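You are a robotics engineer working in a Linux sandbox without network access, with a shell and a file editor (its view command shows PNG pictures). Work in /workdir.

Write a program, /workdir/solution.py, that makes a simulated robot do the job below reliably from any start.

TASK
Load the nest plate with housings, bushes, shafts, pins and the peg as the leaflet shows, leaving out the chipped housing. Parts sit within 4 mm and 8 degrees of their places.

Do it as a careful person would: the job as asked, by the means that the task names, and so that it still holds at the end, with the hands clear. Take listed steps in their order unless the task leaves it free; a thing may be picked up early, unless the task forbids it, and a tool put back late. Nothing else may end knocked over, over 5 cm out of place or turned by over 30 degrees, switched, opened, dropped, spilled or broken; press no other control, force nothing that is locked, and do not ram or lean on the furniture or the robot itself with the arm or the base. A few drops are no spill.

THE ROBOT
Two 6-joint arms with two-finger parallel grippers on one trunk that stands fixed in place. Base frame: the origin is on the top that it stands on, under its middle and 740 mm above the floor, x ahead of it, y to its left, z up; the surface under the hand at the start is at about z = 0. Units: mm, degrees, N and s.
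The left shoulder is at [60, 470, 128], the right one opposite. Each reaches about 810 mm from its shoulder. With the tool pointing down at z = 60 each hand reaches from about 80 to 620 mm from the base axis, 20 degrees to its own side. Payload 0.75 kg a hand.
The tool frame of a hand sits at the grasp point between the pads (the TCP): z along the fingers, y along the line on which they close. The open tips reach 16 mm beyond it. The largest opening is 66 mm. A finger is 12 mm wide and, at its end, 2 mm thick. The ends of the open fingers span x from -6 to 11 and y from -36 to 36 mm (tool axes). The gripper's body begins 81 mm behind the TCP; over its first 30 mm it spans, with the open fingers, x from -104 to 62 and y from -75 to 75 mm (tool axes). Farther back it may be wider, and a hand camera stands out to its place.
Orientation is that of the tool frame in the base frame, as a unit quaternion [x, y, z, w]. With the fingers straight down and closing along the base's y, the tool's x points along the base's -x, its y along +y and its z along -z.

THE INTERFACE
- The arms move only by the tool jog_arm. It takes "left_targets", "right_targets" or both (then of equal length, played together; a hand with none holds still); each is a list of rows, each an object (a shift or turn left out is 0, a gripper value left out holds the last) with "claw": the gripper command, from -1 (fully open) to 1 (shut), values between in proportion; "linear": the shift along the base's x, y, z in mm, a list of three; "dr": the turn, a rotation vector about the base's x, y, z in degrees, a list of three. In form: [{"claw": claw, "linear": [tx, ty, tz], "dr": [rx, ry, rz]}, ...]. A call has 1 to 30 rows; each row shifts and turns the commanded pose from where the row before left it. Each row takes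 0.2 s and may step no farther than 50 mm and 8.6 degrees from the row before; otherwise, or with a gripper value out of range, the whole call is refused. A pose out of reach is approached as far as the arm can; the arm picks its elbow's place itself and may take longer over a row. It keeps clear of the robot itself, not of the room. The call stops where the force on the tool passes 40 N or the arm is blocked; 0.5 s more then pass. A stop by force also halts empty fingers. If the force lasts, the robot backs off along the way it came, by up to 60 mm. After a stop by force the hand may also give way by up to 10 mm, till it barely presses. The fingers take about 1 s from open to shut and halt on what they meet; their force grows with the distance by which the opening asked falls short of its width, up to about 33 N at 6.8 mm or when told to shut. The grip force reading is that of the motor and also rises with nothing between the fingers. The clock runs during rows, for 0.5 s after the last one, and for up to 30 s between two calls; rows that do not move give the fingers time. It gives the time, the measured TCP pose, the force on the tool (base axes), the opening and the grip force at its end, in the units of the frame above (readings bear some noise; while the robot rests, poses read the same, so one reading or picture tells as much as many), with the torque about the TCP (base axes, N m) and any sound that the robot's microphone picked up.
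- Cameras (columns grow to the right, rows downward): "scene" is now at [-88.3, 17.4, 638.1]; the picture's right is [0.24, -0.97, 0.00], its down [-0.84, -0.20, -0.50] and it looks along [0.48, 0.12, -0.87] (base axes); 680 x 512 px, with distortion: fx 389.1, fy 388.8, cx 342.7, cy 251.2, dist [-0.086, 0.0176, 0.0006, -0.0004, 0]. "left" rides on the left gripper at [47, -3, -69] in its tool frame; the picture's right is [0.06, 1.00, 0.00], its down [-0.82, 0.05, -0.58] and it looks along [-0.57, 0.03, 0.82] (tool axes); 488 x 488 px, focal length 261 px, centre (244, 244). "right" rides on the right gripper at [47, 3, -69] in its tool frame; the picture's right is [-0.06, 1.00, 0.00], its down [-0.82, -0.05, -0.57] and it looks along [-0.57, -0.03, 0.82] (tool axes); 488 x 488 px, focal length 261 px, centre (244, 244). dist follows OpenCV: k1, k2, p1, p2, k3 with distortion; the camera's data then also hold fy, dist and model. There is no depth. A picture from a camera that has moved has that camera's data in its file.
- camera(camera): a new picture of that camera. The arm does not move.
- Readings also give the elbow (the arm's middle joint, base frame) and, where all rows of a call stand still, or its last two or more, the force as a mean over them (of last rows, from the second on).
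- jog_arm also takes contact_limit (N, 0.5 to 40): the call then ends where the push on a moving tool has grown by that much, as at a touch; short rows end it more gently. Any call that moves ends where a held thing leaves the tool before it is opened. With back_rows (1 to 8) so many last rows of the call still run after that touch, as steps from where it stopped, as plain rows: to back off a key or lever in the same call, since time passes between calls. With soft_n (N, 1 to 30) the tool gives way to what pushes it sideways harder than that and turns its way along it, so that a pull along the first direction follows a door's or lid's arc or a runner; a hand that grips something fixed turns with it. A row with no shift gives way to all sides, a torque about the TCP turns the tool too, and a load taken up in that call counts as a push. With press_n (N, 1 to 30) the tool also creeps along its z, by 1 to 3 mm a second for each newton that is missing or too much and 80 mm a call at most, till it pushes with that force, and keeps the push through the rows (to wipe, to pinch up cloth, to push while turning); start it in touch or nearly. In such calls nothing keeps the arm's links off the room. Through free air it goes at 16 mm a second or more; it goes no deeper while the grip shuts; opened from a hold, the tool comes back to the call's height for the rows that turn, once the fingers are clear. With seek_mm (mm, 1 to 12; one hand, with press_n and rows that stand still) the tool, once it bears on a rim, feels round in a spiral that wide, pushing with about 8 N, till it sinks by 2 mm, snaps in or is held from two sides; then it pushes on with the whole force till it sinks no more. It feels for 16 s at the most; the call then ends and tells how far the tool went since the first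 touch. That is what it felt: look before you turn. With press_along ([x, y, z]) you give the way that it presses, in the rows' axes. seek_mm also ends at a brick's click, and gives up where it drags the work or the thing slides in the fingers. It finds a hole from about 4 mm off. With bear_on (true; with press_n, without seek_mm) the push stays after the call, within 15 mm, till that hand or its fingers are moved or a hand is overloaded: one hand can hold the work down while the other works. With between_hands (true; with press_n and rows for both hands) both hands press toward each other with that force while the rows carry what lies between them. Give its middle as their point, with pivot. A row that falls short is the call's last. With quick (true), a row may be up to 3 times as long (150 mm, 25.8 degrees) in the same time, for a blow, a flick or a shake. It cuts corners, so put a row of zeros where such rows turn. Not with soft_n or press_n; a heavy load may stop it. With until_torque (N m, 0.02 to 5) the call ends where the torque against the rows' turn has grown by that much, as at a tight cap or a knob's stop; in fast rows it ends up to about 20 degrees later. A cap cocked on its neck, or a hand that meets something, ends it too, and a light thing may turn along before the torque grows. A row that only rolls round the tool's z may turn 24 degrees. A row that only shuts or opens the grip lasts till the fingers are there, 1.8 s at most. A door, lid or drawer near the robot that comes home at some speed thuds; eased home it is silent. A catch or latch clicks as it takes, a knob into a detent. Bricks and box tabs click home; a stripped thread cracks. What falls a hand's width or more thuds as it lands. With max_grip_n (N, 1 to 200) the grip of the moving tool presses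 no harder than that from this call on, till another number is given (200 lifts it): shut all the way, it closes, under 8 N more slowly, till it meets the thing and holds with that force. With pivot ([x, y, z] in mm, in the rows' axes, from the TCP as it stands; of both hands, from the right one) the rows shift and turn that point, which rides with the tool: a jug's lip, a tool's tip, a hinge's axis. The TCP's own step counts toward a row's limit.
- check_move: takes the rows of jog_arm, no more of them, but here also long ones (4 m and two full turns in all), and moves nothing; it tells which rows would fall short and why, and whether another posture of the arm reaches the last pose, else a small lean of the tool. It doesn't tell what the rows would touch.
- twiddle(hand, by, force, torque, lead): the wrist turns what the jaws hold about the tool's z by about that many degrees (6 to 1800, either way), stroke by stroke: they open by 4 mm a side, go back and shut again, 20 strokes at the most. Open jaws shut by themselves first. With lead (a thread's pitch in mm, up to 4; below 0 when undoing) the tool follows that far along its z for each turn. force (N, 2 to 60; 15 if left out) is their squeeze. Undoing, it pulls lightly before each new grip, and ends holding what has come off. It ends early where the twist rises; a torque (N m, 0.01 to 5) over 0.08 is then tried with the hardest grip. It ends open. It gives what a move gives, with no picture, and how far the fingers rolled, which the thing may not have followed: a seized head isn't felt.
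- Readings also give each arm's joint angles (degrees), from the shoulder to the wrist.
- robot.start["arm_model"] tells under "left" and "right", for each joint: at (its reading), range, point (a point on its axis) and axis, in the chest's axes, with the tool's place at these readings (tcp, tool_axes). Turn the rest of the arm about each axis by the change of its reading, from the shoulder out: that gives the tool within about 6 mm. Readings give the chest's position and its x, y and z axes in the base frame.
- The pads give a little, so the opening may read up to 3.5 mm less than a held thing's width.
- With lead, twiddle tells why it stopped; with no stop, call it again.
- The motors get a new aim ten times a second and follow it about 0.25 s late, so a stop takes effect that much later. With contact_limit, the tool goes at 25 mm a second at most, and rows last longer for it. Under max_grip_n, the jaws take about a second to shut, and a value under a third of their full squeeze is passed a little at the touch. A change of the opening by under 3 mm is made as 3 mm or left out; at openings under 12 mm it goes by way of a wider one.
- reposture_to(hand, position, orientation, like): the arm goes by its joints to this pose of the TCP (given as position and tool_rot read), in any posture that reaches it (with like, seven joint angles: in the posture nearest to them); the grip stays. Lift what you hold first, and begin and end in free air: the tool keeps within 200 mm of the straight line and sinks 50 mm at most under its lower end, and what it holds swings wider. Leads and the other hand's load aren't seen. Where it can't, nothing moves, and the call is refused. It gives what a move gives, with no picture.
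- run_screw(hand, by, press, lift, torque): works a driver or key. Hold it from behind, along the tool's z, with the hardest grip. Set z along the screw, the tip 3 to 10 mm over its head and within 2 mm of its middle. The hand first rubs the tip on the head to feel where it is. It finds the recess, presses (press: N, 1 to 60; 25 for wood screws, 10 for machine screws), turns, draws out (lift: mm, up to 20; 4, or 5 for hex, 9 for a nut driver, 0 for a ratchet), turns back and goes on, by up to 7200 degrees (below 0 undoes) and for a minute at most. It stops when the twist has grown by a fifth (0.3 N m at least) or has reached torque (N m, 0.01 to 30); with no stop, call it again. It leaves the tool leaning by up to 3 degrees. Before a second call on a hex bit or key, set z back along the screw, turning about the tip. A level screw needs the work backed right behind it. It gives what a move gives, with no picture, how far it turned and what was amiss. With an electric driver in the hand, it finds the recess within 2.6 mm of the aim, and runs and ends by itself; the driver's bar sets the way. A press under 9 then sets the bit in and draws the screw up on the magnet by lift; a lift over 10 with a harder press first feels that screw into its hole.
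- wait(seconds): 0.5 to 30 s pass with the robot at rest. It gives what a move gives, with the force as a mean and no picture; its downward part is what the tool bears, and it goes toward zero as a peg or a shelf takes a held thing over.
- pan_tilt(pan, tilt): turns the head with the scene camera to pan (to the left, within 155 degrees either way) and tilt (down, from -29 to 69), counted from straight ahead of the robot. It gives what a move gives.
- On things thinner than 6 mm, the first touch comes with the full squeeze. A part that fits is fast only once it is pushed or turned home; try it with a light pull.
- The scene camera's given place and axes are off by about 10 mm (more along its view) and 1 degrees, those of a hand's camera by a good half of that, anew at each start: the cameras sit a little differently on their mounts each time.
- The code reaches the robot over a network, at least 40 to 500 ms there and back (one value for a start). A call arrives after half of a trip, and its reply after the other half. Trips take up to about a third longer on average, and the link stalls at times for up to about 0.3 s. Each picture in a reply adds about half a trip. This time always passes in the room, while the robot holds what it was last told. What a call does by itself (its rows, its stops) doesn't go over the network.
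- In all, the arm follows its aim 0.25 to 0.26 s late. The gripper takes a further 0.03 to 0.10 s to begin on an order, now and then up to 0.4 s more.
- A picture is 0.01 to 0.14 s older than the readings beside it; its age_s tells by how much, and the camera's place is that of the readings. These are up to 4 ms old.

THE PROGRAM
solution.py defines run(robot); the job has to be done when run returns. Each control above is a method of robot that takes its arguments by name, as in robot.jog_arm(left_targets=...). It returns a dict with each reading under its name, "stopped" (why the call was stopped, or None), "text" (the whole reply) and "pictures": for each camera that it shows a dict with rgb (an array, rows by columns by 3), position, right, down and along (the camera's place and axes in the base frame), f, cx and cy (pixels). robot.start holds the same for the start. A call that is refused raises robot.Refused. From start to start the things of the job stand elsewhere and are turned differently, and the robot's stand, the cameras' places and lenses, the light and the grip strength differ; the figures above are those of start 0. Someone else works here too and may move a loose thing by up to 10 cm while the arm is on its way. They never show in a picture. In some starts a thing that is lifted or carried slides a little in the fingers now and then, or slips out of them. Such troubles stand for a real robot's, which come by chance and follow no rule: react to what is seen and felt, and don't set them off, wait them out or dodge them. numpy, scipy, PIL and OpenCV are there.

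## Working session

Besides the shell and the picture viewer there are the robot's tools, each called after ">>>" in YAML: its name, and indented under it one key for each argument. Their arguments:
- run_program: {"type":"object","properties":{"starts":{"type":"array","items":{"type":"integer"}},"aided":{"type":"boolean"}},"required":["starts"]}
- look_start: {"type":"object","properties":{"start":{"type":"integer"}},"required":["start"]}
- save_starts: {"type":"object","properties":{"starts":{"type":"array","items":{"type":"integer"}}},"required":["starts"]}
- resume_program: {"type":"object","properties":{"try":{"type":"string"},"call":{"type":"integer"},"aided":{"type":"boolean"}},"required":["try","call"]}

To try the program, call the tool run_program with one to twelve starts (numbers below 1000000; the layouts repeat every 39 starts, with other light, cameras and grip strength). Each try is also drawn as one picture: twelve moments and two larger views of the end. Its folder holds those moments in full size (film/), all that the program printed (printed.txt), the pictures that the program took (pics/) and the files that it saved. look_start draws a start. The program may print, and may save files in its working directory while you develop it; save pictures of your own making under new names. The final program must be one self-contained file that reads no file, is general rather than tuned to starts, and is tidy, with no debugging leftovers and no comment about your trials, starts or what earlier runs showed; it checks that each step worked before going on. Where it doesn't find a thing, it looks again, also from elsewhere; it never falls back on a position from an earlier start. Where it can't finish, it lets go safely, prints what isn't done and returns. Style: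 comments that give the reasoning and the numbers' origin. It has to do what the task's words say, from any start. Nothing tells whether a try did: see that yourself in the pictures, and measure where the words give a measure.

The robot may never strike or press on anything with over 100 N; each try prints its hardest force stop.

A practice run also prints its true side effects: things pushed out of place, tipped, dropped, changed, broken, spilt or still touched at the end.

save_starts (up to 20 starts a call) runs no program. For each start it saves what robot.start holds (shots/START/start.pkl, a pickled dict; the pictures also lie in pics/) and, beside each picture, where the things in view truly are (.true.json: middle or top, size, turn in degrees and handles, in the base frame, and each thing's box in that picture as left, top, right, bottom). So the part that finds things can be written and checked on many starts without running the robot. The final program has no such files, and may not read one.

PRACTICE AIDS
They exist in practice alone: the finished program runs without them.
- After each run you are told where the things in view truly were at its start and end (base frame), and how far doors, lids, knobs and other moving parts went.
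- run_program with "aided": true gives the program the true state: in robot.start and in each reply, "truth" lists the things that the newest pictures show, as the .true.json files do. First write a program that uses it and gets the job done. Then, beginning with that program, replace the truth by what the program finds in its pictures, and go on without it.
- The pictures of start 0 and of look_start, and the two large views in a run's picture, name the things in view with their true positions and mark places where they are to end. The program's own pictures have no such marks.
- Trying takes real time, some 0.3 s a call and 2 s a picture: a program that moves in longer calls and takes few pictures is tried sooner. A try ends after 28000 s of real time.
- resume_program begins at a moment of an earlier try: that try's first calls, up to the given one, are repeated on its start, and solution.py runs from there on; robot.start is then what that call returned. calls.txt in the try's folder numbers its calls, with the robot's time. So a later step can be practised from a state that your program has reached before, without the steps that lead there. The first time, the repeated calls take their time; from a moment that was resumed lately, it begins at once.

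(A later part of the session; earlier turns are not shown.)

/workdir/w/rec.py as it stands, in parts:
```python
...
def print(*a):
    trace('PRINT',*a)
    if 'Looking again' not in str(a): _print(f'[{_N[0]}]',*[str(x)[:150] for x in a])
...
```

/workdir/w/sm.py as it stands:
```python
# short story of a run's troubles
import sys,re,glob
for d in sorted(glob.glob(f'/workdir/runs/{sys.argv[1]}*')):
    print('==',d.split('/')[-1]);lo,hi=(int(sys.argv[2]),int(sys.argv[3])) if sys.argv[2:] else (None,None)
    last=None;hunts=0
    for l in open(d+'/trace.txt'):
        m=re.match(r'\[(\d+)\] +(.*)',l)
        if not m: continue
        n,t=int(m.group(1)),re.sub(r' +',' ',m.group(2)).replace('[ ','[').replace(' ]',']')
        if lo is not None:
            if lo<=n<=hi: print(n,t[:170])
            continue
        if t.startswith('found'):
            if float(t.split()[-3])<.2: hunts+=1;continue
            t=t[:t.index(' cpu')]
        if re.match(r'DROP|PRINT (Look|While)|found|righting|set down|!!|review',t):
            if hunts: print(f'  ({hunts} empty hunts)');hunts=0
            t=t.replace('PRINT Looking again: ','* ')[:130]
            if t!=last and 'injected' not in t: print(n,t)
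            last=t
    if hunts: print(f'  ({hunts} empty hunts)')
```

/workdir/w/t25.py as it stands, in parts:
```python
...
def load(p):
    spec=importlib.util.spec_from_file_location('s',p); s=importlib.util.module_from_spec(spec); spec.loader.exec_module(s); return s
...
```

>>> run_program:
  starts: [346,347,348,349,350,351,352,353,354,355,356,357]
  aided: true

```text
start 346: the program ran to its end; ended at 1207 s after 683 calls; force stops 0; side effects: none; picture: runs/035_start346/film.png
truly, at the start (base frame, mm): printed housing middle [324.0, 513.0, 10.0], turned 106.0 degrees; printed housing middle [353.0, 172.0, 12.0], turned 84.0 degrees; flanged bush middle [422.0, -277.0, 11.0], turned 177.0 degrees; steel shaft middle [293.0, -281.0, 38.0], turned -91.0 degrees; thick pin middle [180.0, -173.0, 29.0], turned -12.0 degrees; printed housing middle [181.0, 151.0, 10.0], turned -24.0 degrees; printed housing middle [511.0, -90.0, 12.0], turned 9.0 degrees; flanged bush middle [527.0, -220.0, 11.0], turned 29.0 degrees; steel shaft middle [291.0, -337.0, 38.0], turned -91.0 degrees; thick pin middle [205.0, -433.0, 29.0], turned 118.0 degrees; printed housing middle [591.0, 372.0, 10.0], turned -84.0 degrees; printed housing middle [202.0, 266.0, 12.0], turned -155.0 degrees; flanged bush middle [92.0, -331.0, 11.0], turned 93.0 degrees; steel shaft middle [290.0, -393.0, 38.0], turned -91.0 degrees; thick pin middle [205.0, -325.0, 29.0], turned 151.0 degrees; ready peg middle [423.0, -461.0, 17.0], turned 133.0 degrees
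truly, at the end (base frame, mm): printed housing middle [367.0, 63.0, 24.0], turned 90.0 degrees; printed housing middle [282.0, -108.0, 26.0], turned 91.0 degrees; flanged bush middle [283.0, -25.0, 31.0], turned 180.0 degrees; steel shaft middle [368.0, 64.0, 47.0], turned -76.0 degrees; thick pin middle [370.0, -24.0, 43.0], turned -26.0 degrees; printed housing middle [283.0, -24.0, 24.0], turned 90.0 degrees; printed housing middle [369.0, -24.0, 26.0], turned 90.0 degrees; flanged bush middle [367.0, -109.0, 31.0], turned 0.0 degrees; steel shaft middle [367.0, -109.0, 47.0], turned -91.0 degrees; thick pin middle [282.0, -108.0, 43.0], turned 141.0 degrees; printed housing middle [367.0, -109.0, 24.0], turned -90.0 degrees; printed housing middle [283.0, 61.0, 26.0], turned -90.0 degrees; flanged bush middle [367.0, 64.0, 31.0], turned 93.0 degrees; steel shaft middle [283.0, -25.0, 47.0], turned -46.0 degrees; thick pin middle [283.0, 61.0, 43.0], turned -177.0 degrees; ready peg middle [368.0, -182.0, 35.0], turned 179.0 degrees
[683] The plate is loaded.

start 347: the program ran to its end; ended at 1197 s after 654 calls; force stops 0; side effects: none; picture: runs/035_start347/film.png
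truly, at the start (base frame, mm): printed housing middle [517.0, 503.0, 10.0], turned -62.0 degrees; printed housing middle [117.0, 146.0, 12.0], turned 7.0 degrees; flanged bush middle [381.0, -251.0, 11.0], turned 49.0 degrees; steel shaft middle [218.0, -259.0, 38.0], turned -88.0 degrees; thick pin middle [447.0, 64.0, 29.0], turned 142.0 degrees; printed housing middle [543.0, 221.0, 10.0], turned -7.0 degrees; printed housing middle [292.0, 255.0, 12.0], turned -54.0 degrees; flanged bush middle [555.0, -369.0, 11.0], turned -29.0 degrees; steel shaft middle [220.0, -315.0, 38.0], turned -88.0 degrees; thick pin middle [442.0, -241.0, 29.0], turned 55.0 degrees; printed housing middle [589.0, 342.0, 10.0], turned -25.0 degrees; printed housing middle [107.0, 299.0, 12.0], turned 169.0 degrees; flanged bush middle [415.0, -90.0, 11.0], turned 171.0 degrees; steel shaft middle [223.0, -371.0, 38.0], turned -88.0 degrees; thick pin middle [90.0, -140.0, 29.0], turned -91.0 degrees; ready peg middle [36.0, -243.0, 17.0], turned -93.0 degrees
truly, at the end (base frame, mm): printed housing middle [318.0, 111.0, 24.0], turned -90.0 degrees; printed housing middle [319.0, 26.0, 26.0], turned 90.0 degrees; flanged bush middle [320.0, -59.0, 31.0], turned 77.0 degrees; steel shaft middle [317.0, 111.0, 47.0], turned -46.0 degrees; thick pin middle [233.0, 111.0, 43.0], turned 126.0 degrees; printed housing middle [233.0, 26.0, 24.0], turned -90.0 degrees; printed housing middle [233.0, 111.0, 26.0], turned -90.0 degrees; flanged bush middle [317.0, 111.0, 31.0], turned 28.0 degrees; steel shaft middle [320.0, -59.0, 47.0], turned -74.0 degrees; thick pin middle [319.0, 25.0, 43.0], turned 83.0 degrees; printed housing middle [319.0, -59.0, 24.0], turned -90.0 degrees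; printed housing middle [233.0, -57.0, 26.0], turned 90.0 degrees; flanged bush middle [233.0, 25.0, 31.0], turned -155.0 degrees; steel shaft middle [233.0, 25.0, 47.0], turned -44.0 degrees; thick pin middle [234.0, -58.0, 43.0], turned -107.0 degrees; ready peg middle [318.0, -132.0, 35.0], turned -133.0 degrees
[654] The plate is loaded.

start 348: the program ran to its end; ended at 2626 s after 1113 calls; force stops 1, the hardest at 46 N; side effects: none; picture: runs/035_start348/film.png
truly, at the start (base frame, mm): printed housing middle [366.0, 357.0, 10.0], turned 61.0 degrees; printed housing middle [262.0, 495.0, 12.0], turned -33.0 degrees; flanged bush middle [411.0, -190.0, 11.0], turned 149.0 degrees; steel shaft middle [237.0, -203.0, 38.0], turned -88.0 degrees; thick pin middle [353.0, -330.0, 29.0], turned 162.0 degrees; printed housing middle [575.0, 483.0, 10.0], turned -21.0 degrees; printed housing middle [349.0, 534.0, 12.0], turned 109.0 degrees; flanged bush middle [456.0, -38.0, 11.0], turned -170.0 degrees; steel shaft middle [239.0, -259.0, 38.0], turned -88.0 degrees; thick pin middle [413.0, -272.0, 29.0], turned 145.0 degrees; printed housing middle [598.0, 396.0, 10.0], turned 169.0 degrees; printed housing middle [481.0, 508.0, 12.0], turned 132.0 degrees; flanged bush middle [492.0, 118.0, 11.0], turned -40.0 degrees; steel shaft middle [240.0, -315.0, 38.0], turned -88.0 degrees; thick pin middle [109.0, -58.0, 29.0], turned -163.0 degrees; ready peg middle [475.0, -110.0, 17.0], turned 47.0 degrees
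truly, at the end (base frame, mm): printed housing middle [369.0, 213.0, 24.0], turned 90.0 degrees; printed housing middle [283.0, 41.0, 26.0], turned 90.0 degrees; flanged bush middle [358.0, -3.0, 35.0], turned 71.0 degrees; steel shaft middle [284.0, 127.0, 47.0], turned -144.0 degrees; thick pin middle [153.0, -37.0, 13.0], turned 140.0 degrees; printed housing middle [283.0, 127.0, 24.0], turned -90.0 degrees; printed housing middle [369.0, 126.0, 26.0], turned 90.0 degrees; flanged bush middle [283.0, 127.0, 31.0], turned -109.0 degrees; steel shaft middle [369.0, 212.0, 47.0], turned -43.0 degrees; thick pin middle [284.0, 41.0, 43.0], turned -168.0 degrees; printed housing middle [144.0, 135.0, 10.0], turned 104.0 degrees; printed housing middle [282.0, 212.0, 26.0], turned 90.0 degrees; flanged bush middle [369.0, 212.0, 31.0], turned -39.0 degrees; steel shaft middle [380.0, 40.0, 24.0], turned -135.0 degrees; thick pin middle [369.0, 126.0, 43.0], turned -133.0 degrees; ready peg middle [475.0, -110.0, 17.0], turned 47.0 degrees
[1113] Not done: no green housing is seated in A3.
[1113] Not done: no shaft is seated in A3.
[1113] Not done: no pin is seated in B1.
[1113] Not done: no peg is seated in READY.

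start 349: the program ran to its end; ended at 1742 s after 817 calls; force stops 0; side effects: none; picture: runs/035_start349/film.png
truly, at the start (base frame, mm): printed housing middle [303.0, 302.0, 10.0], turned 162.0 degrees; printed housing middle [213.0, 371.0, 12.0], turned 0.0 degrees; flanged bush middle [480.0, -59.0, 11.0], turned -108.0 degrees; steel shaft middle [320.0, -166.0, 38.0], turned -103.0 degrees; thick pin middle [444.0, -153.0, 29.0], turned 87.0 degrees; printed housing middle [253.0, 593.0, 10.0], turned 137.0 degrees; printed housing middle [335.0, 419.0, 12.0], turned -52.0 degrees; flanged bush middle [98.0, 64.0, 11.0], turned -40.0 degrees; steel shaft middle [307.0, -221.0, 38.0], turned -103.0 degrees; thick pin middle [549.0, -261.0, 29.0], turned -34.0 degrees; printed housing middle [493.0, 490.0, 10.0], turned -126.0 degrees; printed housing middle [458.0, 194.0, 12.0], turned 177.0 degrees; flanged bush middle [109.0, -16.0, 11.0], turned -157.0 degrees; steel shaft middle [295.0, -275.0, 38.0], turned -103.0 degrees; thick pin middle [354.0, -98.0, 29.0], turned 110.0 degrees; ready peg middle [491.0, -281.0, 17.0], turned 117.0 degrees
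truly, at the end (base frame, mm): printed housing middle [283.0, 127.0, 24.0], turned 90.0 degrees; printed housing middle [283.0, 212.0, 26.0], turned -90.0 degrees; flanged bush middle [369.0, 40.0, 31.0], turned -92.0 degrees; steel shaft middle [369.0, 40.0, 47.0], turned -102.0 degrees; thick pin middle [283.0, 43.0, 43.0], turned 87.0 degrees; printed housing middle [369.0, 211.0, 24.0], turned 90.0 degrees; printed housing middle [369.0, 126.0, 26.0], turned -90.0 degrees; flanged bush middle [369.0, 212.0, 31.0], turned -85.0 degrees; steel shaft middle [369.0, 212.0, 47.0], turned -41.0 degrees; thick pin middle [369.0, 126.0, 43.0], turned -37.0 degrees; printed housing middle [368.0, 41.0, 24.0], turned 90.0 degrees; printed housing middle [283.0, 43.0, 26.0], turned -90.0 degrees; flanged bush middle [283.0, 127.0, 31.0], turned -170.0 degrees; steel shaft middle [283.0, 127.0, 47.0], turned -71.0 degrees; thick pin middle [284.0, 212.0, 43.0], turned 126.0 degrees; ready peg middle [368.0, -32.0, 35.0], turned -164.0 degrees
[817] The plate is loaded.

start 350: the program ran to its end; ended at 971 s after 566 calls; force stops 0; side effects: none; picture: runs/035_start350/film.png
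truly, at the start (base frame, mm): printed housing middle [35.0, 292.0, 10.0], turned 71.0 degrees; printed housing middle [345.0, 371.0, 12.0], turned -42.0 degrees; flanged bush middle [450.0, -137.0, 11.0], turned 53.0 degrees; steel shaft middle [243.0, -250.0, 38.0], turned -89.0 degrees; thick pin middle [27.0, -296.0, 29.0], turned 87.0 degrees; printed housing middle [463.0, 133.0, 10.0], turned 112.0 degrees; printed housing middle [419.0, 464.0, 12.0], turned -170.0 degrees; flanged bush middle [254.0, -448.0, 11.0], turned 109.0 degrees; steel shaft middle [244.0, -306.0, 38.0], turned -89.0 degrees; thick pin middle [143.0, 12.0, 29.0], turned 54.0 degrees; printed housing middle [452.0, 372.0, 10.0], turned -126.0 degrees; printed housing middle [203.0, 445.0, 12.0], turned -114.0 degrees; flanged bush middle [130.0, -122.0, 11.0], turned -106.0 degrees; steel shaft middle [244.0, -362.0, 38.0], turned -89.0 degrees; thick pin middle [148.0, -212.0, 29.0], turned 12.0 degrees; ready peg middle [547.0, -331.0, 17.0], turned -32.0 degrees
truly, at the end (base frame, mm): printed housing middle [233.0, 26.0, 24.0], turned 90.0 degrees; printed housing middle [318.0, 28.0, 26.0], turned -90.0 degrees; flanged bush middle [234.0, 26.0, 31.0], turned 60.0 degrees; steel shaft middle [234.0, 26.0, 47.0], turned -60.0 degrees; thick pin middle [232.0, -59.0, 43.0], turned 60.0 degrees; printed housing middle [319.0, -58.0, 24.0], turned 90.0 degrees; printed housing middle [232.0, 112.0, 26.0], turned 90.0 degrees; flanged bush middle [320.0, -58.0, 31.0], turned 153.0 degrees; steel shaft middle [318.0, 114.0, 47.0], turned -73.0 degrees; thick pin middle [232.0, 112.0, 43.0], turned 70.0 degrees; printed housing middle [317.0, 113.0, 24.0], turned -90.0 degrees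; printed housing middle [232.0, -59.0, 26.0], turned 89.0 degrees; flanged bush middle [318.0, 113.0, 31.0], turned -75.0 degrees; steel shaft middle [320.0, -58.0, 47.0], turned -59.0 degrees; thick pin middle [318.0, 29.0, 43.0], turned -1.0 degrees; ready peg middle [318.0, -132.0, 35.0], turned 44.0 degrees
[566] The plate is loaded.

start 351: the program ran to its end; ended at 1232 s after 690 calls; force stops 0; side effects: none; picture: runs/035_start351/film.png
truly, at the start (base frame, mm): printed housing middle [150.0, 164.0, 10.0], turned -85.0 degrees; printed housing middle [142.0, 308.0, 12.0], turned -177.0 degrees; flanged bush middle [398.0, -336.0, 11.0], turned -54.0 degrees; steel shaft middle [280.0, -134.0, 38.0], turned -88.0 degrees; thick pin middle [143.0, -186.0, 29.0], turned 103.0 degrees; printed housing middle [217.0, 497.0, 10.0], turned -12.0 degrees; printed housing middle [297.0, 577.0, 12.0], turned -9.0 degrees; flanged bush middle [515.0, 100.0, 11.0], turned 11.0 degrees; steel shaft middle [282.0, -190.0, 38.0], turned -88.0 degrees; thick pin middle [468.0, -8.0, 29.0], turned -134.0 degrees; printed housing middle [422.0, 501.0, 10.0], turned 55.0 degrees; printed housing middle [484.0, 201.0, 12.0], turned -175.0 degrees; flanged bush middle [373.0, -58.0, 11.0], turned 105.0 degrees; steel shaft middle [284.0, -246.0, 38.0], turned -88.0 degrees; thick pin middle [431.0, 45.0, 29.0], turned -13.0 degrees; ready peg middle [192.0, -57.0, 17.0], turned 63.0 degrees
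truly, at the end (base frame, mm): printed housing middle [281.0, 176.0, 24.0], turned -90.0 degrees; printed housing middle [282.0, 93.0, 26.0], turned 90.0 degrees; flanged bush middle [370.0, 94.0, 31.0], turned 7.0 degrees; steel shaft middle [281.0, 176.0, 47.0], turned -42.0 degrees; thick pin middle [283.0, 93.0, 43.0], turned 102.0 degrees; printed housing middle [369.0, 93.0, 24.0], turned 90.0 degrees; printed housing middle [283.0, 261.0, 26.0], turned -90.0 degrees; flanged bush middle [282.0, 175.0, 31.0], turned -16.0 degrees; steel shaft middle [366.0, 262.0, 47.0], turned -58.0 degrees; thick pin middle [284.0, 261.0, 43.0], turned -134.0 degrees; printed housing middle [367.0, 262.0, 24.0], turned 90.0 degrees; printed housing middle [367.0, 177.0, 26.0], turned 90.0 degrees; flanged bush middle [366.0, 262.0, 31.0], turned 82.0 degrees; steel shaft middle [370.0, 94.0, 47.0], turned -68.0 degrees; thick pin middle [367.0, 176.0, 43.0], turned -54.0 degrees; ready peg middle [368.0, 18.0, 35.0], turned 76.0 degrees
[690] The plate is loaded.

start 352: the program ran to its end; ended at 1767 s after 814 calls; force stops 0; side effects: none; picture: runs/035_start352/film.png
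truly, at the start (base frame, mm): printed housing middle [215.0, 155.0, 10.0], turned 143.0 degrees; printed housing middle [115.0, 281.0, 12.0], turned 36.0 degrees; flanged bush middle [639.0, -284.0, 11.0], turned -65.0 degrees; steel shaft middle [259.0, -273.0, 38.0], turned -97.0 degrees; printed housing middle [235.0, 465.0, 10.0], turned 11.0 degrees; printed housing middle [326.0, 334.0, 12.0], turned -112.0 degrees; flanged bush middle [514.0, -98.0, 11.0], turned -152.0 degrees; steel shaft middle [252.0, -329.0, 38.0], turned -97.0 degrees; thick pin middle [660.0, -196.0, 29.0], turned 168.0 degrees; printed housing middle [297.0, 204.0, 10.0], turned -97.0 degrees; printed housing middle [427.0, 444.0, 12.0], turned 129.0 degrees; flanged bush middle [366.0, -502.0, 11.0], turned 9.0 degrees; steel shaft middle [245.0, -384.0, 38.0], turned -97.0 degrees; thick pin middle [531.0, -291.0, 29.0], turned -113.0 degrees; ready peg middle [452.0, -272.0, 17.0], turned 162.0 degrees; chipped housing middle [445.0, 195.0, 10.0], turned -100.0 degrees
truly, at the end (base frame, mm): printed housing middle [367.0, -107.0, 24.0], turned -90.0 degrees; printed housing middle [283.0, 61.0, 26.0], turned 90.0 degrees; flanged bush middle [370.0, 63.0, 31.0], turned -44.0 degrees; steel shaft middle [367.0, -106.0, 47.0], turned -137.0 degrees; thick pin middle [370.0, -24.0, 43.0], turned -37.0 degrees; printed housing middle [282.0, -24.0, 24.0], turned 90.0 degrees; printed housing middle [369.0, -24.0, 26.0], turned -90.0 degrees; flanged bush middle [283.0, -25.0, 31.0], turned -121.0 degrees; steel shaft middle [370.0, 63.0, 47.0], turned -66.0 degrees; thick pin middle [284.0, 60.0, 43.0], turned -26.0 degrees; printed housing middle [369.0, 63.0, 24.0], turned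 -90.0 degrees; printed housing middle [282.0, -107.0, 26.0], turned 90.0 degrees; flanged bush middle [367.0, -107.0, 31.0], turned 86.0 degrees; steel shaft middle [283.0, -24.0, 47.0], turned -65.0 degrees; thick pin middle [281.0, -106.0, 43.0], turned -82.0 degrees; ready peg middle [368.0, -182.0, 35.0], turned -161.0 degrees
[814] The plate is loaded.

start 353: the program ran to its end; ended at 1324 s after 660 calls; force stops 0; side effects: none; picture: runs/035_start353/film.png
truly, at the start (base frame, mm): printed housing middle [381.0, 569.0, 10.0], turned 87.0 degrees; printed housing middle [208.0, 476.0, 12.0], turned -28.0 degrees; flanged bush middle [390.0, 183.0, 11.0], turned 82.0 degrees; steel shaft middle [268.0, -84.0, 38.0], turned -99.0 degrees; thick pin middle [319.0, 0.0, 29.0], turned -10.0 degrees; printed housing middle [108.0, 621.0, 10.0], turned 25.0 degrees; printed housing middle [297.0, 447.0, 12.0], turned 86.0 degrees; flanged bush middle [516.0, -69.0, 11.0], turned 110.0 degrees; steel shaft middle [259.0, -140.0, 38.0], turned -99.0 degrees; thick pin middle [107.0, -163.0, 29.0], turned 25.0 degrees; printed housing middle [491.0, 502.0, 10.0], turned 166.0 degrees; printed housing middle [450.0, 699.0, 12.0], turned 20.0 degrees; flanged bush middle [445.0, -17.0, 11.0], turned 109.0 degrees; steel shaft middle [250.0, -195.0, 38.0], turned -99.0 degrees; thick pin middle [379.0, -103.0, 29.0], turned -135.0 degrees; ready peg middle [182.0, -19.0, 17.0], turned -153.0 degrees
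truly, at the end (base frame, mm): printed housing middle [233.0, 226.0, 24.0], turned 90.0 degrees; printed housing middle [232.0, 311.0, 26.0], turned -90.0 degrees; flanged bush middle [233.0, 226.0, 31.0], turned 14.0 degrees; steel shaft middle [318.0, 311.0, 47.0], turned -89.0 degrees; thick pin middle [318.0, 227.0, 43.0], turned 5.0 degrees; printed housing middle [317.0, 143.0, 24.0], turned 90.0 degrees; printed housing middle [318.0, 226.0, 26.0], turned -91.0 degrees; flanged bush middle [318.0, 311.0, 31.0], turned -117.0 degrees; steel shaft middle [233.0, 226.0, 47.0], turned -85.0 degrees; thick pin middle [231.0, 310.0, 43.0], turned 69.0 degrees; printed housing middle [318.0, 312.0, 24.0], turned -90.0 degrees; printed housing middle [233.0, 141.0, 26.0], turned -90.0 degrees; flanged bush middle [317.0, 143.0, 31.0], turned 118.0 degrees; steel shaft middle [317.0, 144.0, 47.0], turned -99.0 degrees; thick pin middle [233.0, 141.0, 43.0], turned -105.0 degrees; ready peg middle [317.0, 68.0, 35.0], turned -138.0 degrees
[660] The plate is loaded.

start 354: the program ran to its end; ended at 1669 s after 817 calls; force stops 0; side effects: none; picture: runs/035_start354/film.png
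truly, at the start (base frame, mm): printed housing middle [469.0, 387.0, 10.0], turned -98.0 degrees; printed housing middle [231.0, 326.0, 12.0], turned 50.0 degrees; flanged bush middle [465.0, 44.0, 11.0], turned -46.0 degrees; steel shaft middle [294.0, -195.0, 38.0], turned -83.0 degrees; thick pin middle [163.0, 57.0, 29.0], turned -107.0 degrees; printed housing middle [471.0, 179.0, 10.0], turned 173.0 degrees; printed housing middle [124.0, 289.0, 12.0], turned -150.0 degrees; flanged bush middle [161.0, -348.0, 11.0], turned 133.0 degrees; steel shaft middle [301.0, -250.0, 38.0], turned -83.0 degrees; thick pin middle [449.0, -113.0, 29.0], turned -117.0 degrees; printed housing middle [85.0, 157.0, 10.0], turned 84.0 degrees; printed housing middle [352.0, 342.0, 12.0], turned 172.0 degrees; flanged bush middle [551.0, -302.0, 11.0], turned -73.0 degrees; steel shaft middle [308.0, -306.0, 38.0], turned -83.0 degrees; thick pin middle [218.0, -248.0, 29.0], turned 68.0 degrees; ready peg middle [132.0, -186.0, 17.0], turned -5.0 degrees
truly, at the end (base frame, mm): printed housing middle [367.0, 163.0, 24.0], turned -90.0 degrees; printed housing middle [283.0, 161.0, 26.0], turned 90.0 degrees; flanged bush middle [367.0, 164.0, 31.0], turned -46.0 degrees; steel shaft middle [370.0, -7.0, 47.0], turned -98.0 degrees; thick pin middle [283.0, 161.0, 43.0], turned -77.0 degrees; printed housing middle [281.0, 77.0, 24.0], turned -90.0 degrees; printed housing middle [283.0, -7.0, 26.0], turned 90.0 degrees; flanged bush middle [370.0, -7.0, 31.0], turned -51.0 degrees; steel shaft middle [367.0, 164.0, 47.0], turned -21.0 degrees; thick pin middle [368.0, 78.0, 43.0], turned -86.0 degrees; printed housing middle [369.0, -8.0, 24.0], turned 90.0 degrees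; printed housing middle [367.0, 77.0, 26.0], turned 90.0 degrees; flanged bush middle [280.0, 76.0, 31.0], turned -52.0 degrees; steel shaft middle [281.0, 76.0, 47.0], turned -52.0 degrees; thick pin middle [284.0, -7.0, 43.0], turned 84.0 degrees; ready peg middle [368.0, -82.0, 35.0], turned -127.0 degrees
[817] The plate is loaded.

start 355: the program ran to its end; ended at 1203 s after 643 calls; force stops 0; side effects: none; picture: runs/035_start355/film.png
truly, at the start (base frame, mm): printed housing middle [491.0, 321.0, 10.0], turned -47.0 degrees; printed housing middle [238.0, 331.0, 12.0], turned 22.0 degrees; flanged bush middle [61.0, -74.0, 11.0], turned 122.0 degrees; steel shaft middle [256.0, -298.0, 38.0], turned -94.0 degrees; thick pin middle [382.0, -373.0, 29.0], turned -33.0 degrees; printed housing middle [95.0, 51.0, 10.0], turned 114.0 degrees; printed housing middle [1.0, 223.0, 12.0], turned 16.0 degrees; flanged bush middle [158.0, -167.0, 11.0], turned -78.0 degrees; steel shaft middle [252.0, -353.0, 38.0], turned -94.0 degrees; thick pin middle [318.0, -489.0, 29.0], turned 136.0 degrees; printed housing middle [113.0, 195.0, 10.0], turned 11.0 degrees; printed housing middle [396.0, 347.0, 12.0], turned 152.0 degrees; flanged bush middle [349.0, -211.0, 11.0], turned 39.0 degrees; steel shaft middle [247.0, -409.0, 38.0], turned -94.0 degrees; thick pin middle [414.0, -44.0, 29.0], turned 137.0 degrees; ready peg middle [459.0, -236.0, 17.0], turned -102.0 degrees
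truly, at the end (base frame, mm): printed housing middle [232.0, 26.0, 24.0], turned -90.0 degrees; printed housing middle [231.0, 113.0, 26.0], turned -90.0 degrees; flanged bush middle [318.0, 112.0, 31.0], turned 139.0 degrees; steel shaft middle [317.0, 112.0, 47.0], turned -79.0 degrees; thick pin middle [232.0, -59.0, 43.0], turned 12.0 degrees; printed housing middle [318.0, -58.0, 24.0], turned 90.0 degrees; printed housing middle [318.0, 26.0, 26.0], turned 90.0 degrees; flanged bush middle [232.0, 26.0, 31.0], turned -33.0 degrees; steel shaft middle [319.0, -58.0, 47.0], turned -78.0 degrees; thick pin middle [231.0, 114.0, 43.0], turned -139.0 degrees; printed housing middle [317.0, 112.0, 24.0], turned 90.0 degrees; printed housing middle [231.0, -59.0, 26.0], turned 90.0 degrees; flanged bush middle [319.0, -58.0, 31.0], turned 53.0 degrees; steel shaft middle [232.0, 26.0, 47.0], turned -21.0 degrees; thick pin middle [317.0, 25.0, 43.0], turned 152.0 degrees; ready peg middle [318.0, -132.0, 35.0], turned -56.0 degrees
[643] The plate is loaded.

start 356: the program ran to its end; ended at 1531 s after 740 calls; force stops 0; side effects: none; picture: runs/035_start356/film.png
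truly, at the start (base frame, mm): printed housing middle [323.0, 174.0, 10.0], turned 76.0 degrees; printed housing middle [555.0, 332.0, 12.0], turned -47.0 degrees; flanged bush middle [283.0, -259.0, 11.0], turned -12.0 degrees; steel shaft middle [295.0, -361.0, 38.0], turned -94.0 degrees; thick pin middle [378.0, -279.0, 29.0], turned -155.0 degrees; printed housing middle [415.0, 346.0, 10.0], turned -165.0 degrees; printed housing middle [327.0, 445.0, 12.0], turned 62.0 degrees; flanged bush middle [524.0, -502.0, 11.0], turned 10.0 degrees; steel shaft middle [291.0, -416.0, 38.0], turned -94.0 degrees; thick pin middle [98.0, -291.0, 29.0], turned -80.0 degrees; printed housing middle [208.0, 431.0, 10.0], turned -83.0 degrees; printed housing middle [137.0, 269.0, 12.0], turned -112.0 degrees; flanged bush middle [494.0, -240.0, 11.0], turned -17.0 degrees; steel shaft middle [287.0, -472.0, 38.0], turned -94.0 degrees; thick pin middle [657.0, -393.0, 29.0], turned -150.0 degrees; ready peg middle [453.0, 19.0, 17.0], turned 43.0 degrees
truly, at the end (base frame, mm): printed housing middle [368.0, -109.0, 24.0], turned 90.0 degrees; printed housing middle [283.0, -109.0, 26.0], turned 90.0 degrees; flanged bush middle [368.0, -109.0, 31.0], turned 3.0 degrees; steel shaft middle [281.0, -24.0, 47.0], turned -80.0 degrees; thick pin middle [369.0, -24.0, 43.0], turned -126.0 degrees; printed housing middle [369.0, 61.0, 24.0], turned 90.0 degrees; printed housing middle [282.0, 62.0, 26.0], turned 90.0 degrees; flanged bush middle [281.0, -24.0, 31.0], turned 71.0 degrees; steel shaft middle [369.0, 62.0, 47.0], turned -80.0 degrees; thick pin middle [283.0, -109.0, 43.0], turned -95.0 degrees; printed housing middle [281.0, -24.0, 24.0], turned 90.0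 degrees; printed housing middle [369.0, -24.0, 26.0], turned -90.0 degrees; flanged bush middle [369.0, 62.0, 31.0], turned 26.0 degrees; steel shaft middle [369.0, -110.0, 47.0], turned -35.0 degrees; thick pin middle [283.0, 62.0, 43.0], turned -81.0 degrees; ready peg middle [3.0, -66.0, 11.0], turned -62.0 degrees
[740] Not done: no peg is seated in READY.

start 357: the program ran to its end; ended at 1535 s after 813 calls; force stops 0; side effects: none; picture: runs/035_start357/film.png
truly, at the start (base frame, mm): printed housing middle [355.0, 381.0, 10.0], turned -165.0 degrees; printed housing middle [250.0, 553.0, 12.0], turned 88.0 degrees; flanged bush middle [474.0, -38.0, 11.0], turned 139.0 degrees; steel shaft middle [290.0, -212.0, 38.0], turned -95.0 degrees; thick pin middle [401.0, -192.0, 29.0], turned 8.0 degrees; printed housing middle [376.0, 529.0, 10.0], turned 63.0 degrees; printed housing middle [464.0, 106.0, 12.0], turned 176.0 degrees; flanged bush middle [63.0, -121.0, 11.0], turned -121.0 degrees; steel shaft middle [285.0, -268.0, 38.0], turned -95.0 degrees; thick pin middle [116.0, -65.0, 29.0], turned 118.0 degrees; printed housing middle [532.0, 423.0, 10.0], turned 157.0 degrees; printed housing middle [178.0, 233.0, 12.0], turned 124.0 degrees; flanged bush middle [526.0, -144.0, 11.0], turned -98.0 degrees; steel shaft middle [280.0, -324.0, 38.0], turned -95.0 degrees; thick pin middle [195.0, -72.0, 29.0], turned 163.0 degrees; ready peg middle [315.0, -435.0, 17.0], turned -43.0 degrees
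truly, at the end (base frame, mm): printed housing middle [368.0, 161.0, 24.0], turned 90.0 degrees; printed housing middle [283.0, 161.0, 26.0], turned 90.0 degrees; flanged bush middle [281.0, 76.0, 31.0], turned 171.0 degrees; steel shaft middle [370.0, -9.0, 47.0], turned -95.0 degrees; thick pin middle [283.0, -8.0, 43.0], turned 23.0 degrees; printed housing middle [281.0, 76.0, 24.0], turned -90.0 degrees; printed housing middle [369.0, 76.0, 26.0], turned -90.0 degrees; flanged bush middle [367.0, 161.0, 31.0], turned -120.0 degrees; steel shaft middle [367.0, 161.0, 47.0], turned -65.0 degrees; thick pin middle [284.0, 160.0, 43.0], turned 148.0 degrees; printed housing middle [369.0, -9.0, 24.0], turned 90.0 degrees; printed housing middle [283.0, -8.0, 26.0], turned 90.0 degrees; flanged bush middle [370.0, -9.0, 31.0], turned -110.0 degrees; steel shaft middle [281.0, 76.0, 47.0], turned -50.0 degrees; thick pin middle [369.0, 76.0, 43.0], turned -167.0 degrees; ready peg middle [368.0, -82.0, 35.0], turned 23.0 degrees
[813] The plate is loaded.
```

```bash
cd /workdir && python3 w/sm.py 035_start348 | cut -c1-125 && python3 w/sm.py 035_start356 | tail -25 | cut -c1-125
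```

```text
== 035_start348
62 DROP stage impossible green housing
132 DROP stage blue housing [268.4 495.6 11.5] [492.1 538.7 36.1]
144 DROP blue housing [446. 543.9 109.9] 0.00
152 found [335.9 619.3 12.1] lean 178.00 0.73
158 found [337.6 619.1 11.7] lean 179.28 0.92
165 review 3
165 righting blue housing 3.61 left [322.2 28.9 25.4 25.3 -32.] [467.4 -1.2 32.4 76.2 40.]
182 set down [1.6 3.5 -25.4] 107.17 0.00
188 found [531.5 469.6 20.6] lean 108.65 0.94
188 righting blue housing 2.58 left [471.3 -0.2 28.5 75.9 -28.7] [415.4 -0.7 22.4 135.7 50.]
205 set down [-6.5 7.1 -13.3] 29.54 0.37
212 found [467.6 467.7 11.5] lean 0.00 0.94
289 DROP bush [415.1 -196.8 92.8] 0.00
297 found [403. -250. 11.1] lean 179.58 0.91
303 found [402.7 -249.7 11.4] lean 178.75 0.87
310 review 3
310 righting bush 4.90 right [408.4 33.9 14.5 83.6 -39.8] [459.3 41.2 25.5 -71.2 50.]
328 set down [3.2 -4.8 -15.8] 91.51 0.00
334 found [402.9 -166.3 15.] lean 71.49 0.89
334 righting bush 2.31 right [463.3 39.7 22.2 -69.5 -31.5] [446.4 45.7 27.9 119.3 40.]
352 set down [-0.6 0.4 -0.1] 0.14 0.50
359 found [368.7 -151.4 11.] lean 0.00 0.87
425 DROP shaft [315.5 -72.6 91.] 0.00
433 found [352.7 -142.5 8.3] lean 89.37 1.00
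439 found [352.1 -142.4 8.2] lean 89.65 0.94
446 review 3
  (1 empty hunts)
471 found [372. 42.9 28.] lean 6.55 0.41
477 righting shaft 0.53 right [438.5 47. 20.7 86.1 50.6] [426.2 43.3 42.3 46.7 -40.]
494 set down [0.2 0. 0.1] 0.14 0.87
563 set down [0.4 0.1 -0.6] 0.24 1.00
647 DROP pin [169. -9. 25.6] 0.00
655 found [158.5 -39.9 13.6] lean 87.70 0.59
662 review 3
674 found [373.4 45.6 26.4] lean 4.19 0.33
  (10 empty hunts)
756 found [375.1 45.1 26.7] lean 4.20 0.22
  (11 empty hunts)
841 found [373.6 44.2 27.4] lean 5.44 0.46
  (12 empty hunts)
933 found [373.1 46.8 27.] lean 5.60 0.49
  (1 empty hunts)
1005 !! jog_arm stopped in row 4 (left hand): the force on the tool passed its limit at 46 N (the readings are from after the
1005 * stopped in row 4 (left hand): the force on the tool passed its limit at 46 N (the readings are from after the stop).
1017 set down [2.1 1.4 3.5] 0.13 0.99
1030 review 3
1042 found [385.1 36.5 24.1] lean 86.49 0.92
1042 DROP stage impossible green housing
1042 * no hand can get at a green housing.
1048 found [148.9 135.4 10.] lean 0.00 0.93
1050 DROP stage impossible green housing
1050 * no hand can get at a green housing.
1056 found [149. 135.6 10.] lean 0.00 0.92
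1058 DROP stage impossible green housing
1058 * no hand can get at a green housing.
1064 found [149. 135.6 10.] lean 0.00 0.96
1066 DROP stage impossible green housing
1066 * no hand can get at a green housing.
1072 found [149. 135.4 10.] lean 0.00 0.94
1074 DROP stage impossible green housing
1074 * no hand can get at a green housing.
1080 found [148.9 135.5 10.] lean 0.00 0.96
1082 DROP stage impossible green housing
1082 * no hand can get at a green housing.
1088 found [149. 135.6 10.] lean 0.00 0.93
1090 DROP stage impossible green housing
1090 * no hand can get at a green housing.
1096 found [149. 135.6 10.] lean 0.00 0.96
1098 DROP stage impossible green housing
1098 * no hand can get at a green housing.
1104 found [149.3 135.6 10.] lean 0.00 0.94
1106 DROP stage impossible green housing
1106 * no hand can get at a green housing.
1112 found [149. 135.4 10.] lean 0.00 0.93
667 found [-0.2 -62.5 11.2] lean 91.13 0.95
667 * no hand can get at a peg.
673 found [-0.1 -62.6 10.9] lean 90.17 0.98
673 * no hand can get at a peg.
679 found [-0.1 -62.8 11.5] lean 92.16 0.98
679 * no hand can get at a peg.
685 found [0. -63. 11.2] lean 91.04 0.99
685 * no hand can get at a peg.
691 found [-0.2 -63.1 11.2] lean 91.11 0.97
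691 * no hand can get at a peg.
697 found [-0.3 -62.4 11.3] lean 91.58 0.97
697 * no hand can get at a peg.
703 found [-0.2 -63. 11.1] lean 90.83 0.97
703 * no hand can get at a peg.
709 found [-0.3 -62.4 11.3] lean 91.62 0.99
709 * no hand can get at a peg.
715 found [-0.4 -63. 10.9] lean 89.10 0.99
715 * no hand can get at a peg.
721 found [-0.2 -63.7 10.9] lean 89.51 0.98
721 * no hand can get at a peg.
727 found [-0.2 -63.1 11.2] lean 91.11 0.96
727 * no hand can get at a peg.
733 found [-0.1 -62.9 11.1] lean 90.88 0.98
733 * no hand can get at a peg.
739 found [-0.4 -62.1 11.2] lean 91.38 0.97
```

```bash
cd /workdir && for d in runs/035_start*; do echo "== $d"; grep -E "DROP stage|righting .*housing" $d/trace.txt | awk '{print $1,$2,$3,$4}' | tr '\n' ';'; echo; done
```

```text
== runs/035_start346
[38] DROP stage green;[63] righting green housing;[86] righting green housing;[231] DROP stage blue;[258] righting blue housing;
== runs/035_start347
[63] DROP stage green;[88] righting green housing;[111] righting green housing;[199] DROP stage blue;
== runs/035_start348
[62] DROP stage impossible;[87] DROP stage impossible;[132] DROP stage blue;[165] righting blue housing;[188] righting blue housing;[1042] DROP stage impossible;[1050] DROP stage impossible;[1058] DROP stage impossible;[1066] DROP stage impossible;[1074] DROP stage impossible;[1082] DROP stage impossible;[1090] DROP stage impossible;[1098] DROP stage impossible;[1106] DROP stage impossible;
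== runs/035_start349
[38] DROP stage green;[157] DROP stage blue;[183] righting blue housing;[476] righting blue housing;
== runs/035_start350
[38] DROP stage green;[147] DROP stage blue;[171] righting blue housing;[194] righting blue housing;
== runs/035_start351
[76] DROP stage green;[102] righting green housing;[125] righting green housing;[215] DROP stage blue;
== runs/035_start352
[62] DROP stage impossible;[64] DROP stage impossible;[89] DROP stage impossible;[128] DROP stage green;[152] righting green housing;[175] righting green housing;[243] DROP stage blue;
== runs/035_start353
[61] DROP stage impossible;[82] DROP stage impossible;[103] DROP stage impossible;[160] righting blue housing;[200] DROP stage blue;[224] righting blue housing;[247] righting blue housing;
== runs/035_start354
[62] DROP stage green;[88] righting green housing;[112] righting green housing;[258] DROP stage blue;[285] righting blue housing;[308] righting blue housing;
== runs/035_start355
[42] DROP stage impossible;[66] DROP stage impossible;[87] DROP stage impossible;[135] DROP stage blue;[176] righting blue housing;
== runs/035_start356
[38] DROP stage green;[63] righting green housing;[86] righting green housing;[208] DROP stage blue;[239] righting blue housing;[262] righting blue housing;
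== runs/035_start357
[38] DROP stage green;[65] righting green housing;[89] righting green housing;[238] DROP stage blue;[264] righting blue housing;
```

```bash
cd /workdir && cat w/pm.py | head -30; python3 w/sm.py 035_start348 60 130 | grep -vE "descend|close look|grasp miss|width" | cut -c1-150 | head -70
```

```text
# python3 w/pm.py RUN call... : montage of the pictures taken by those camera calls (or the next ones)
import sys,glob,os,cv2,numpy as np,json
d=glob.glob(f'/workdir/runs/{sys.argv[1]}*')[0]
cams=[(int(l.split()[0]),l.split()[1]) for l in open(d+'/calls.txt') if 'camera' in l]
pics=sorted((p for p in glob.glob(d+'/pics/*.png') if not os.path.basename(p).startswith('000')),key=lambda p:int(os.path.basename(p).split('_')[0]))
print(len(cams),len(pics))
ims=[];S=int(os.environ.get('S',400))
for a in sys.argv[2:]:
    i=next(i for i,c in enumerate(cams) if c[0]>=int(a));im=cv2.imread(pics[i]);j=json.load(open(pics[i][:-3]+'json'))
    if im.shape[0]==im.shape[1]: im=im[::-1,::-1]
    im=cv2.resize(im,(S,S));cv2.putText(im,f'{cams[i][0]} {cams[i][1]}s {np.round(j["position"]).astype(int)}',(5,18),0,.5,(0,255,255),1);ims.append(im)
while len(ims)%4: ims.append(ims[0]*0)
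cv2.imwrite('/workdir/w/a.jpg',np.vstack([np.hstack(ims[i:i+4]) for i in range(0,len(ims),4)]))
== 035_start348
60 corners [np.True_, np.True_, np.True_, np.False_]
62 corners [np.True_, np.True_, np.True_, np.True_]
62 DROP stage impossible green housing
62 green housing left [583.4 478.9] -> B2
64 corners [np.True_, np.True_, np.True_, np.True_]
64 plan 5.47 [527.7 0.9 24. 7.8 0.] [417.2 -56.7 38.2 -3.6 0.]
74 held [-0.2 0.1 2.7 -0.2 -1. 0.4] 0.95 125
74 seat [0.2 1. 0.1] 0.97 79
76 held [-0.1 0. 2.6 -0.2 -1.1 0.6] 0.97 126
76 seat [0.3 1.4 0.4] 0.99 85
78 held [-0.2 0.1 2.7 -0.2 -2. 0.6] 0.93 126
78 seat [0.3 1.6 0.7] 0.89 84
83 plunge [0.3 -0.7 0.9]
87 seat [-0.2 1.3 -0.1] 0.97 132
87 seen green housing B2 [-0.6 -0. 0. -0. -0. -0.4] 0.99 [1.]
87 DROP stage impossible green housing
87 green housing left [607.2 389.4] -> A3
89 plan 6.98 [554.4 -8.2 25.6 11.9 15.] [534.3 -54.1 39.8 -21.2 15.]
98 held [-0.7 0.2 0.5 -0.5 -0.7 0.2] 0.92 134
98 seat [-0.5 0.8 0.] 1.00 44
100 held [-0.6 0.2 0.4 -0.4 -0.9 0.1] 0.99 134
100 seat [-0.3 1.2 0.5] 0.97 36
102 held [-0.7 0.2 0.5 -0.5 -1.3 0.3] 0.99 134
102 seat [-0.3 1.5 0.7] 0.97 37
105 plunge [-0.4 0.4 1.9]
109 seat [-0.8 0.6 -0.3] 1.00 38
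109 seen green housing A3 [2.3 0.3 0. 0. -0. 0.2] 0.88 [1.]
109 blue housing left [488.6 507.1] -> B1
111 plan 4.25 [434.9 4.4 25. -7.3 0.] [349.4 -48.7 39.2 3.4 0.]
120 held [-0.3 0.2 0.8 -0.1 -0.2 -0.2] 0.93 123
120 seat [0.3 0.1 -0.] 1.00 76
122 held [-0.4 0.1 1.1 -0.3 -0.2 -0.8] 0.98 122
122 seat [0.7 0.6 0.9] 0.91 76
124 held [-0.4 0.2 1. 0. -0.1 -0.3] 0.94 123
124 seat [0.7 0.5 0.9] 0.81 78
128 plunge [0.2 -0.3 -0.2]
```

```bash
cd /workdir && cat > w/tr.py <<'EOF'
# true poses near a spot over a run: python3 w/tr.py RUN x y r
import sys,pickle,glob,numpy as np
d=glob.glob(f'/workdir/runs/{sys.argv[1]}*')[0];x,y,r=map(float,sys.argv[2:5])
start,log,_=pickle.load(open(d+'/rec.pkl','rb'))[:3];last={}
for n,(name,k,rep) in enumerate(log,1):
    T=rep.get('truth') or []
    if isinstance(T,dict): T=sum([v for v in T.values() if isinstance(v,list)],[])
    for i,t in enumerate(T):
        m=np.array(t.get('middle') or t.get('top'))
        if np.hypot(m[0]-x,m[1]-y)<r:
            key=t.get('id') or t['name'];s=(m,t.get('tilt',0))
            if key not in last or np.linalg.norm(last[key][0]-m)>0.9 or abs(last[key][1]-s[1])>1: print(n,key,m,t.get('turn'),t.get('tilt'));last[key]=s
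EOF
python3 w/tr.py 035_start348 369 41 30 | head -50
```

```text
Traceback (most recent call last):
  File "/workdir/w/tr.py", line 10, in <module>
    if np.hypot(m[0]-x,m[1]-y)<r:
                ~^^^
IndexError: too many indices for array: array is 0-dimensional, but 1 were indexed
```

```bash
cd /workdir && python3 - <<'EOF'
import pickle
start,log,_=pickle.load(open('runs/035_start348/rec.pkl','rb'))[:3]
T=log[108][2].get('truth');print(type(T));print(str(T)[:1500])
EOF
```

```text
<class 'list'>
[{'name': 'printed housing', 'centre': [368.0, 212.0, 24.0], 'size': [58.0, 48.0, 20.0], 'yaw': 90.0, 'tilt': 0, 'foot_top_z': [14.0, 34.0]}, {'name': 'flanged bush', 'centre': [411.0, -190.0, 11.0], 'size': [34.0, 34.0, 22.0], 'yaw': 149.0, 'tilt': 0, 'foot_top_z': [0.0, 22.0]}, {'name': 'steel shaft', 'centre': [237.0, -203.0, 38.0], 'size': [16.0, 16.0, 66.0], 'yaw': -88.0, 'tilt': 0, 'foot_top_z': [5.0, 71.0]}, {'name': 'thick pin', 'centre': [353.0, -330.0, 29.0], 'size': [25.0, 25.0, 57.0], 'yaw': 162.0, 'tilt': 0, 'foot_top_z': [0.0, 57.0]}, {'name': 'flanged bush', 'centre': [456.0, -38.0, 11.0], 'size': [34.0, 34.0, 22.0], 'yaw': -170.0, 'tilt': 0, 'foot_top_z': [0.0, 22.0]}, {'name': 'steel shaft', 'centre': [239.0, -259.0, 38.0], 'size': [16.0, 16.0, 66.0], 'yaw': -88.0, 'tilt': 0, 'foot_top_z': [5.0, 71.0]}, {'name': 'thick pin', 'centre': [413.0, -272.0, 29.0], 'size': [25.0, 25.0, 57.0], 'yaw': 145.0, 'tilt': 0, 'foot_top_z': [0.0, 57.0]}, {'name': 'printed housing', 'centre': [367.0, 44.0, 26.0], 'size': [58.0, 48.0, 20.0], 'yaw': 90.0, 'tilt': 4, 'foot_top_z': [14.0, 38.0]}, {'name': 'flanged bush', 'centre': [492.0, 118.0, 11.0], 'size': [34.0, 34.0, 22.0], 'yaw': -40.0, 'tilt': 0, 'foot_top_z': [0.0, 22.0]}, {'name': 'steel shaft', 'centre': [240.0, -315.0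, 38.0], 'size': [16.0, 16.0, 66.0], 'yaw': -88.0, 'tilt': 0, 'foot_top_z': [5.0, 71.0]}, {'name': 'thick pin', 'centre': [109.0, -58.0, 29.0], 'size': [25.0, 25.0, 57.0], 'yaw': -163.0, 'tilt': 0, 'foot_to
```

```bash
cd /workdir && cat > w/tr.py <<'EOF'
# true poses near a spot over a run: python3 w/tr.py RUN x y r
import sys,pickle,glob,numpy as np
d=glob.glob(f'/workdir/runs/{sys.argv[1]}*')[0];x,y,r=map(float,sys.argv[2:5])
start,log,_=pickle.load(open(d+'/rec.pkl','rb'))[:3];last={}
for n,(name,k,rep) in enumerate(log,1):
    for t in rep.get('truth') or []:
        if 'centre' not in t: continue
        m=np.array(t['centre'])
        if np.hypot(m[0]-x,m[1]-y)<r:
            key=t['name'];s=(m,t.get('tilt',0))
            if key not in last or np.linalg.norm(last[key][0]-m)>0.9 or abs(last[key][1]-s[1])>0.5: print(n,key,m,t.get('yaw'),t.get('tilt'));last[key]=s
EOF
python3 w/tr.py 035_start348 369 41 30 | head -50; grep -E "A3" runs/035_start348/trace.txt | cut -c1-150 | head -50
```

```text
97 printed housing [369.  46. 104.] 90.0 1
99 printed housing [368.  44.  59.] 89.0 0
101 printed housing [365.  44.  43.] 90.0 1
103 printed housing [367.  43.  35.] 90.0 1
104 printed housing [367.  44.  33.] 90.0 1
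105 printed housing [367.  44.  27.] 90.0 1
106 printed housing [367.  44.  26.] 90.0 4
369 flanged bush [365.  46. 101.] -76.0 1
371 flanged bush [367.  46.  69.] -75.0 0
373 flanged bush [369.  48.  60.] -75.0 0
375 flanged bush [370.  46.  51.] -75.0 1
376 flanged bush [369.  46.  51.] -75.0 0
377 flanged bush [370.  49.  48.] -75.0 1
377 printed housing [367.  45.  26.] 90.0 4
378 flanged bush [369.  46.  47.] -75.0 5
378 printed housing [368.  45.  26.] 90.0 4
379 flanged bush [371.  47.  53.] -75.0 4
380 flanged bush [370.  47.  75.] -75.0 4
381 flanged bush [370.  48.  75.] -75.0 4
382 flanged bush [369.  46.  57.] -75.0 1
383 flanged bush [369.  47.  57.] -75.0 1
384 flanged bush [369.  46.  48.] -75.0 0
385 flanged bush [370.  49.  47.] -75.0 2
385 printed housing [369.  48.  26.] 90.0 4
386 flanged bush [366.  44.  37.] -74.0 8
386 printed housing [367.  46.  26.] 90.0 4
387 flanged bush [367.  45.  33.] -74.0 4
504 steel shaft [371.  42. 125.] -73.0 0
506 steel shaft [366.  44. 100.] -73.0 1
508 steel shaft [368.  45.  88.] -73.0 1
510 steel shaft [367.  45.  81.] -73.0 0
511 steel shaft [366.  43.  76.] -73.0 1
513 steel shaft [369.  45.  77.] -73.0 1
514 flanged bush [369.  46.  33.] -74.0 4
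514 printed housing [368.  47.  26.] 90.0 4
514 steel shaft [368.  46.  69.] -73.0 1
515 flanged bush [369.  47.  33.] -74.0 4
515 steel shaft [369.  47.  61.] -73.0 1
516 flanged bush [369.  47.  33.] -73.0 3
516 printed housing [369.  48.  26.] 91.0 4
516 steel shaft [369.  47.  48.] -73.0 1
517 flanged bush [369.  47.  33.] -73.0 4
517 steel shaft [369.  47.  47.] -73.0 2
950 flanged bush [368.  47.  33.] -72.0 4
950 printed housing [367.  48.  26.] 91.0 4
950 steel shaft [368.  47.  47.] -72.0 2
951 flanged bush [369.  46.  55.] -72.0 4
951 printed housing [368.  47.  48.] 91.0 4
952 flanged bush [369.  46. 109.] -72.0 4
952 printed housing [368.  47. 102.] 91.0 4
[87] green housing left [607.2 389.4] -> A3
[109]   seen green housing A3 [ 2.3  0.3  0.   0.  -0.   0.2] 0.88 [1.]
[165]   seen green housing A3 [ 1.8 -0.1  0.2 -0.  -0.1  1.1] 0.78 [0.7 1.  0.7]
[278] bush right [ 414.1 -194.6] -> A3
[310]   seen green housing A3 [ 1.5  0.   0.3 -0.  -0.1  1. ] 0.76 [0.7 1.  0.7]
[359] bush right [ 369.2 -152.1] -> A3
[390]   seen bush A3 [-2.2 -0.4 -0.   0.  -0.6  0. ] 0.88 [1.]
[413] shaft right [ 239.4 -204.4] -> A3
[433]   seen shaft A3 [ 0.2  1.3  0.3  0.2 -0.1 -0. ] 0.00 [0.  1.  0.1]
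[446]   seen green housing A3 [ 4.3  0.4  0.5  0.  -0.   0.6] 0.79 [0.3 0.5 0.4]
[446]   seen bush A3 [-2.1 -0.4  0.8 -0.3 -1.1  0. ] 0.94 [0.7 1.  0.8]
[452]   seen green housing A3 [ 4.6  1.2  0.5  0.  -0.1  0.3] 0.72 [0.5 0.5 0.5]
[452]   seen bush A3 [-2.3  0.2  0.9 -0.3 -1.  -0. ] 0.97 [1. 1. 1.]
[458]   seen green housing A3 [ 4.5  1.2  0.7  0.  -0.1  0.1] 0.77 [0.5 0.5 0.5]
[477]   seen green housing A3 [ 3.3  1.1  0.2  0.  -0.  -0.2] 0.70 [0.5 0.4 0.4]
[494] shaft right [ 241.6 -320.1] -> A3
[520]   seen shaft A3 [-1.   1.7 -0.4  0.5 -0.3  0. ] 0.85 [1.]
[662]   seen green housing A3 [ 5.1 -1.   0.2 -0.  -0.1  0.5] 0.77 [0.3 0.5 0.4]
[662]   seen shaft A3 [ 1.3 -1.6 -0.5 -0.2 -0.5  0. ] 0.88 [0.9 1.  1. ]
[668]   seen green housing A3 [ 5.6 -0.6  0.7  0.  -0.1  1.2] 0.81 [0.6 0.5 0.5]
[668]   seen shaft A3 [ 1.6 -1.3 -0.8  0.2 -1.   0. ] 0.00 [1. 1. 1.]
[674]   seen green housing A3 [ 5.8 -0.7 -0.1 -0.  -0.1  0.6] 0.64 [0.6 0.5 0.5]
[680]   seen green housing A3 [ 5.8 -0.6 -0.1 -0.  -0.   1.5] 0.71 [0.6 0.5 0.5]
[700]   seen green housing A3 [ 5.3 -1.7 -0.2 -0.   0.   0.4] 0.41 [0.5 0.2 0.4]
[762]   seen green housing A3 [ 6.5 -0.7  1.   0.  -0.1  0.8] 0.78 [0.6 0.5 0.5]
[822]   seen green housing A3 [ 5.6 -0.4 -0.1 -0.  -0.1  1.3] 0.72 [0.4 0.4 0.4]
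[847]   seen green housing A3 [ 5.8 -0.6  0.2  0.  -0.1  1.2] 0.72 [0.6 0.5 0.5]
[939]   seen green housing A3 [ 6.3 -0.7  0.9  0.  -0.1  1.2] 0.76 [0.6 0.5 0.5]
[943] green housing left [374.   47.1] -> A3
[1030]   seen shaft A3 [-0.7  0.3 -0.4  0.3  0.  -0. ] 0.13 [0.7 1.  0.6]
[1036]   seen shaft A3 [ 1.1 -1.1 -0.7 -0.5  0.  -0. ] 0.15 [1. 1. 1.]
[1042]   seen shaft A3 [ 1.6 -1.1 -1.1 -0.2  0.2 -0. ] 0.22 [1. 1. 1.]
[1113] PRINT Not done: no green housing is seated in A3.
[1113] PRINT Not done: no shaft is seated in A3.
```

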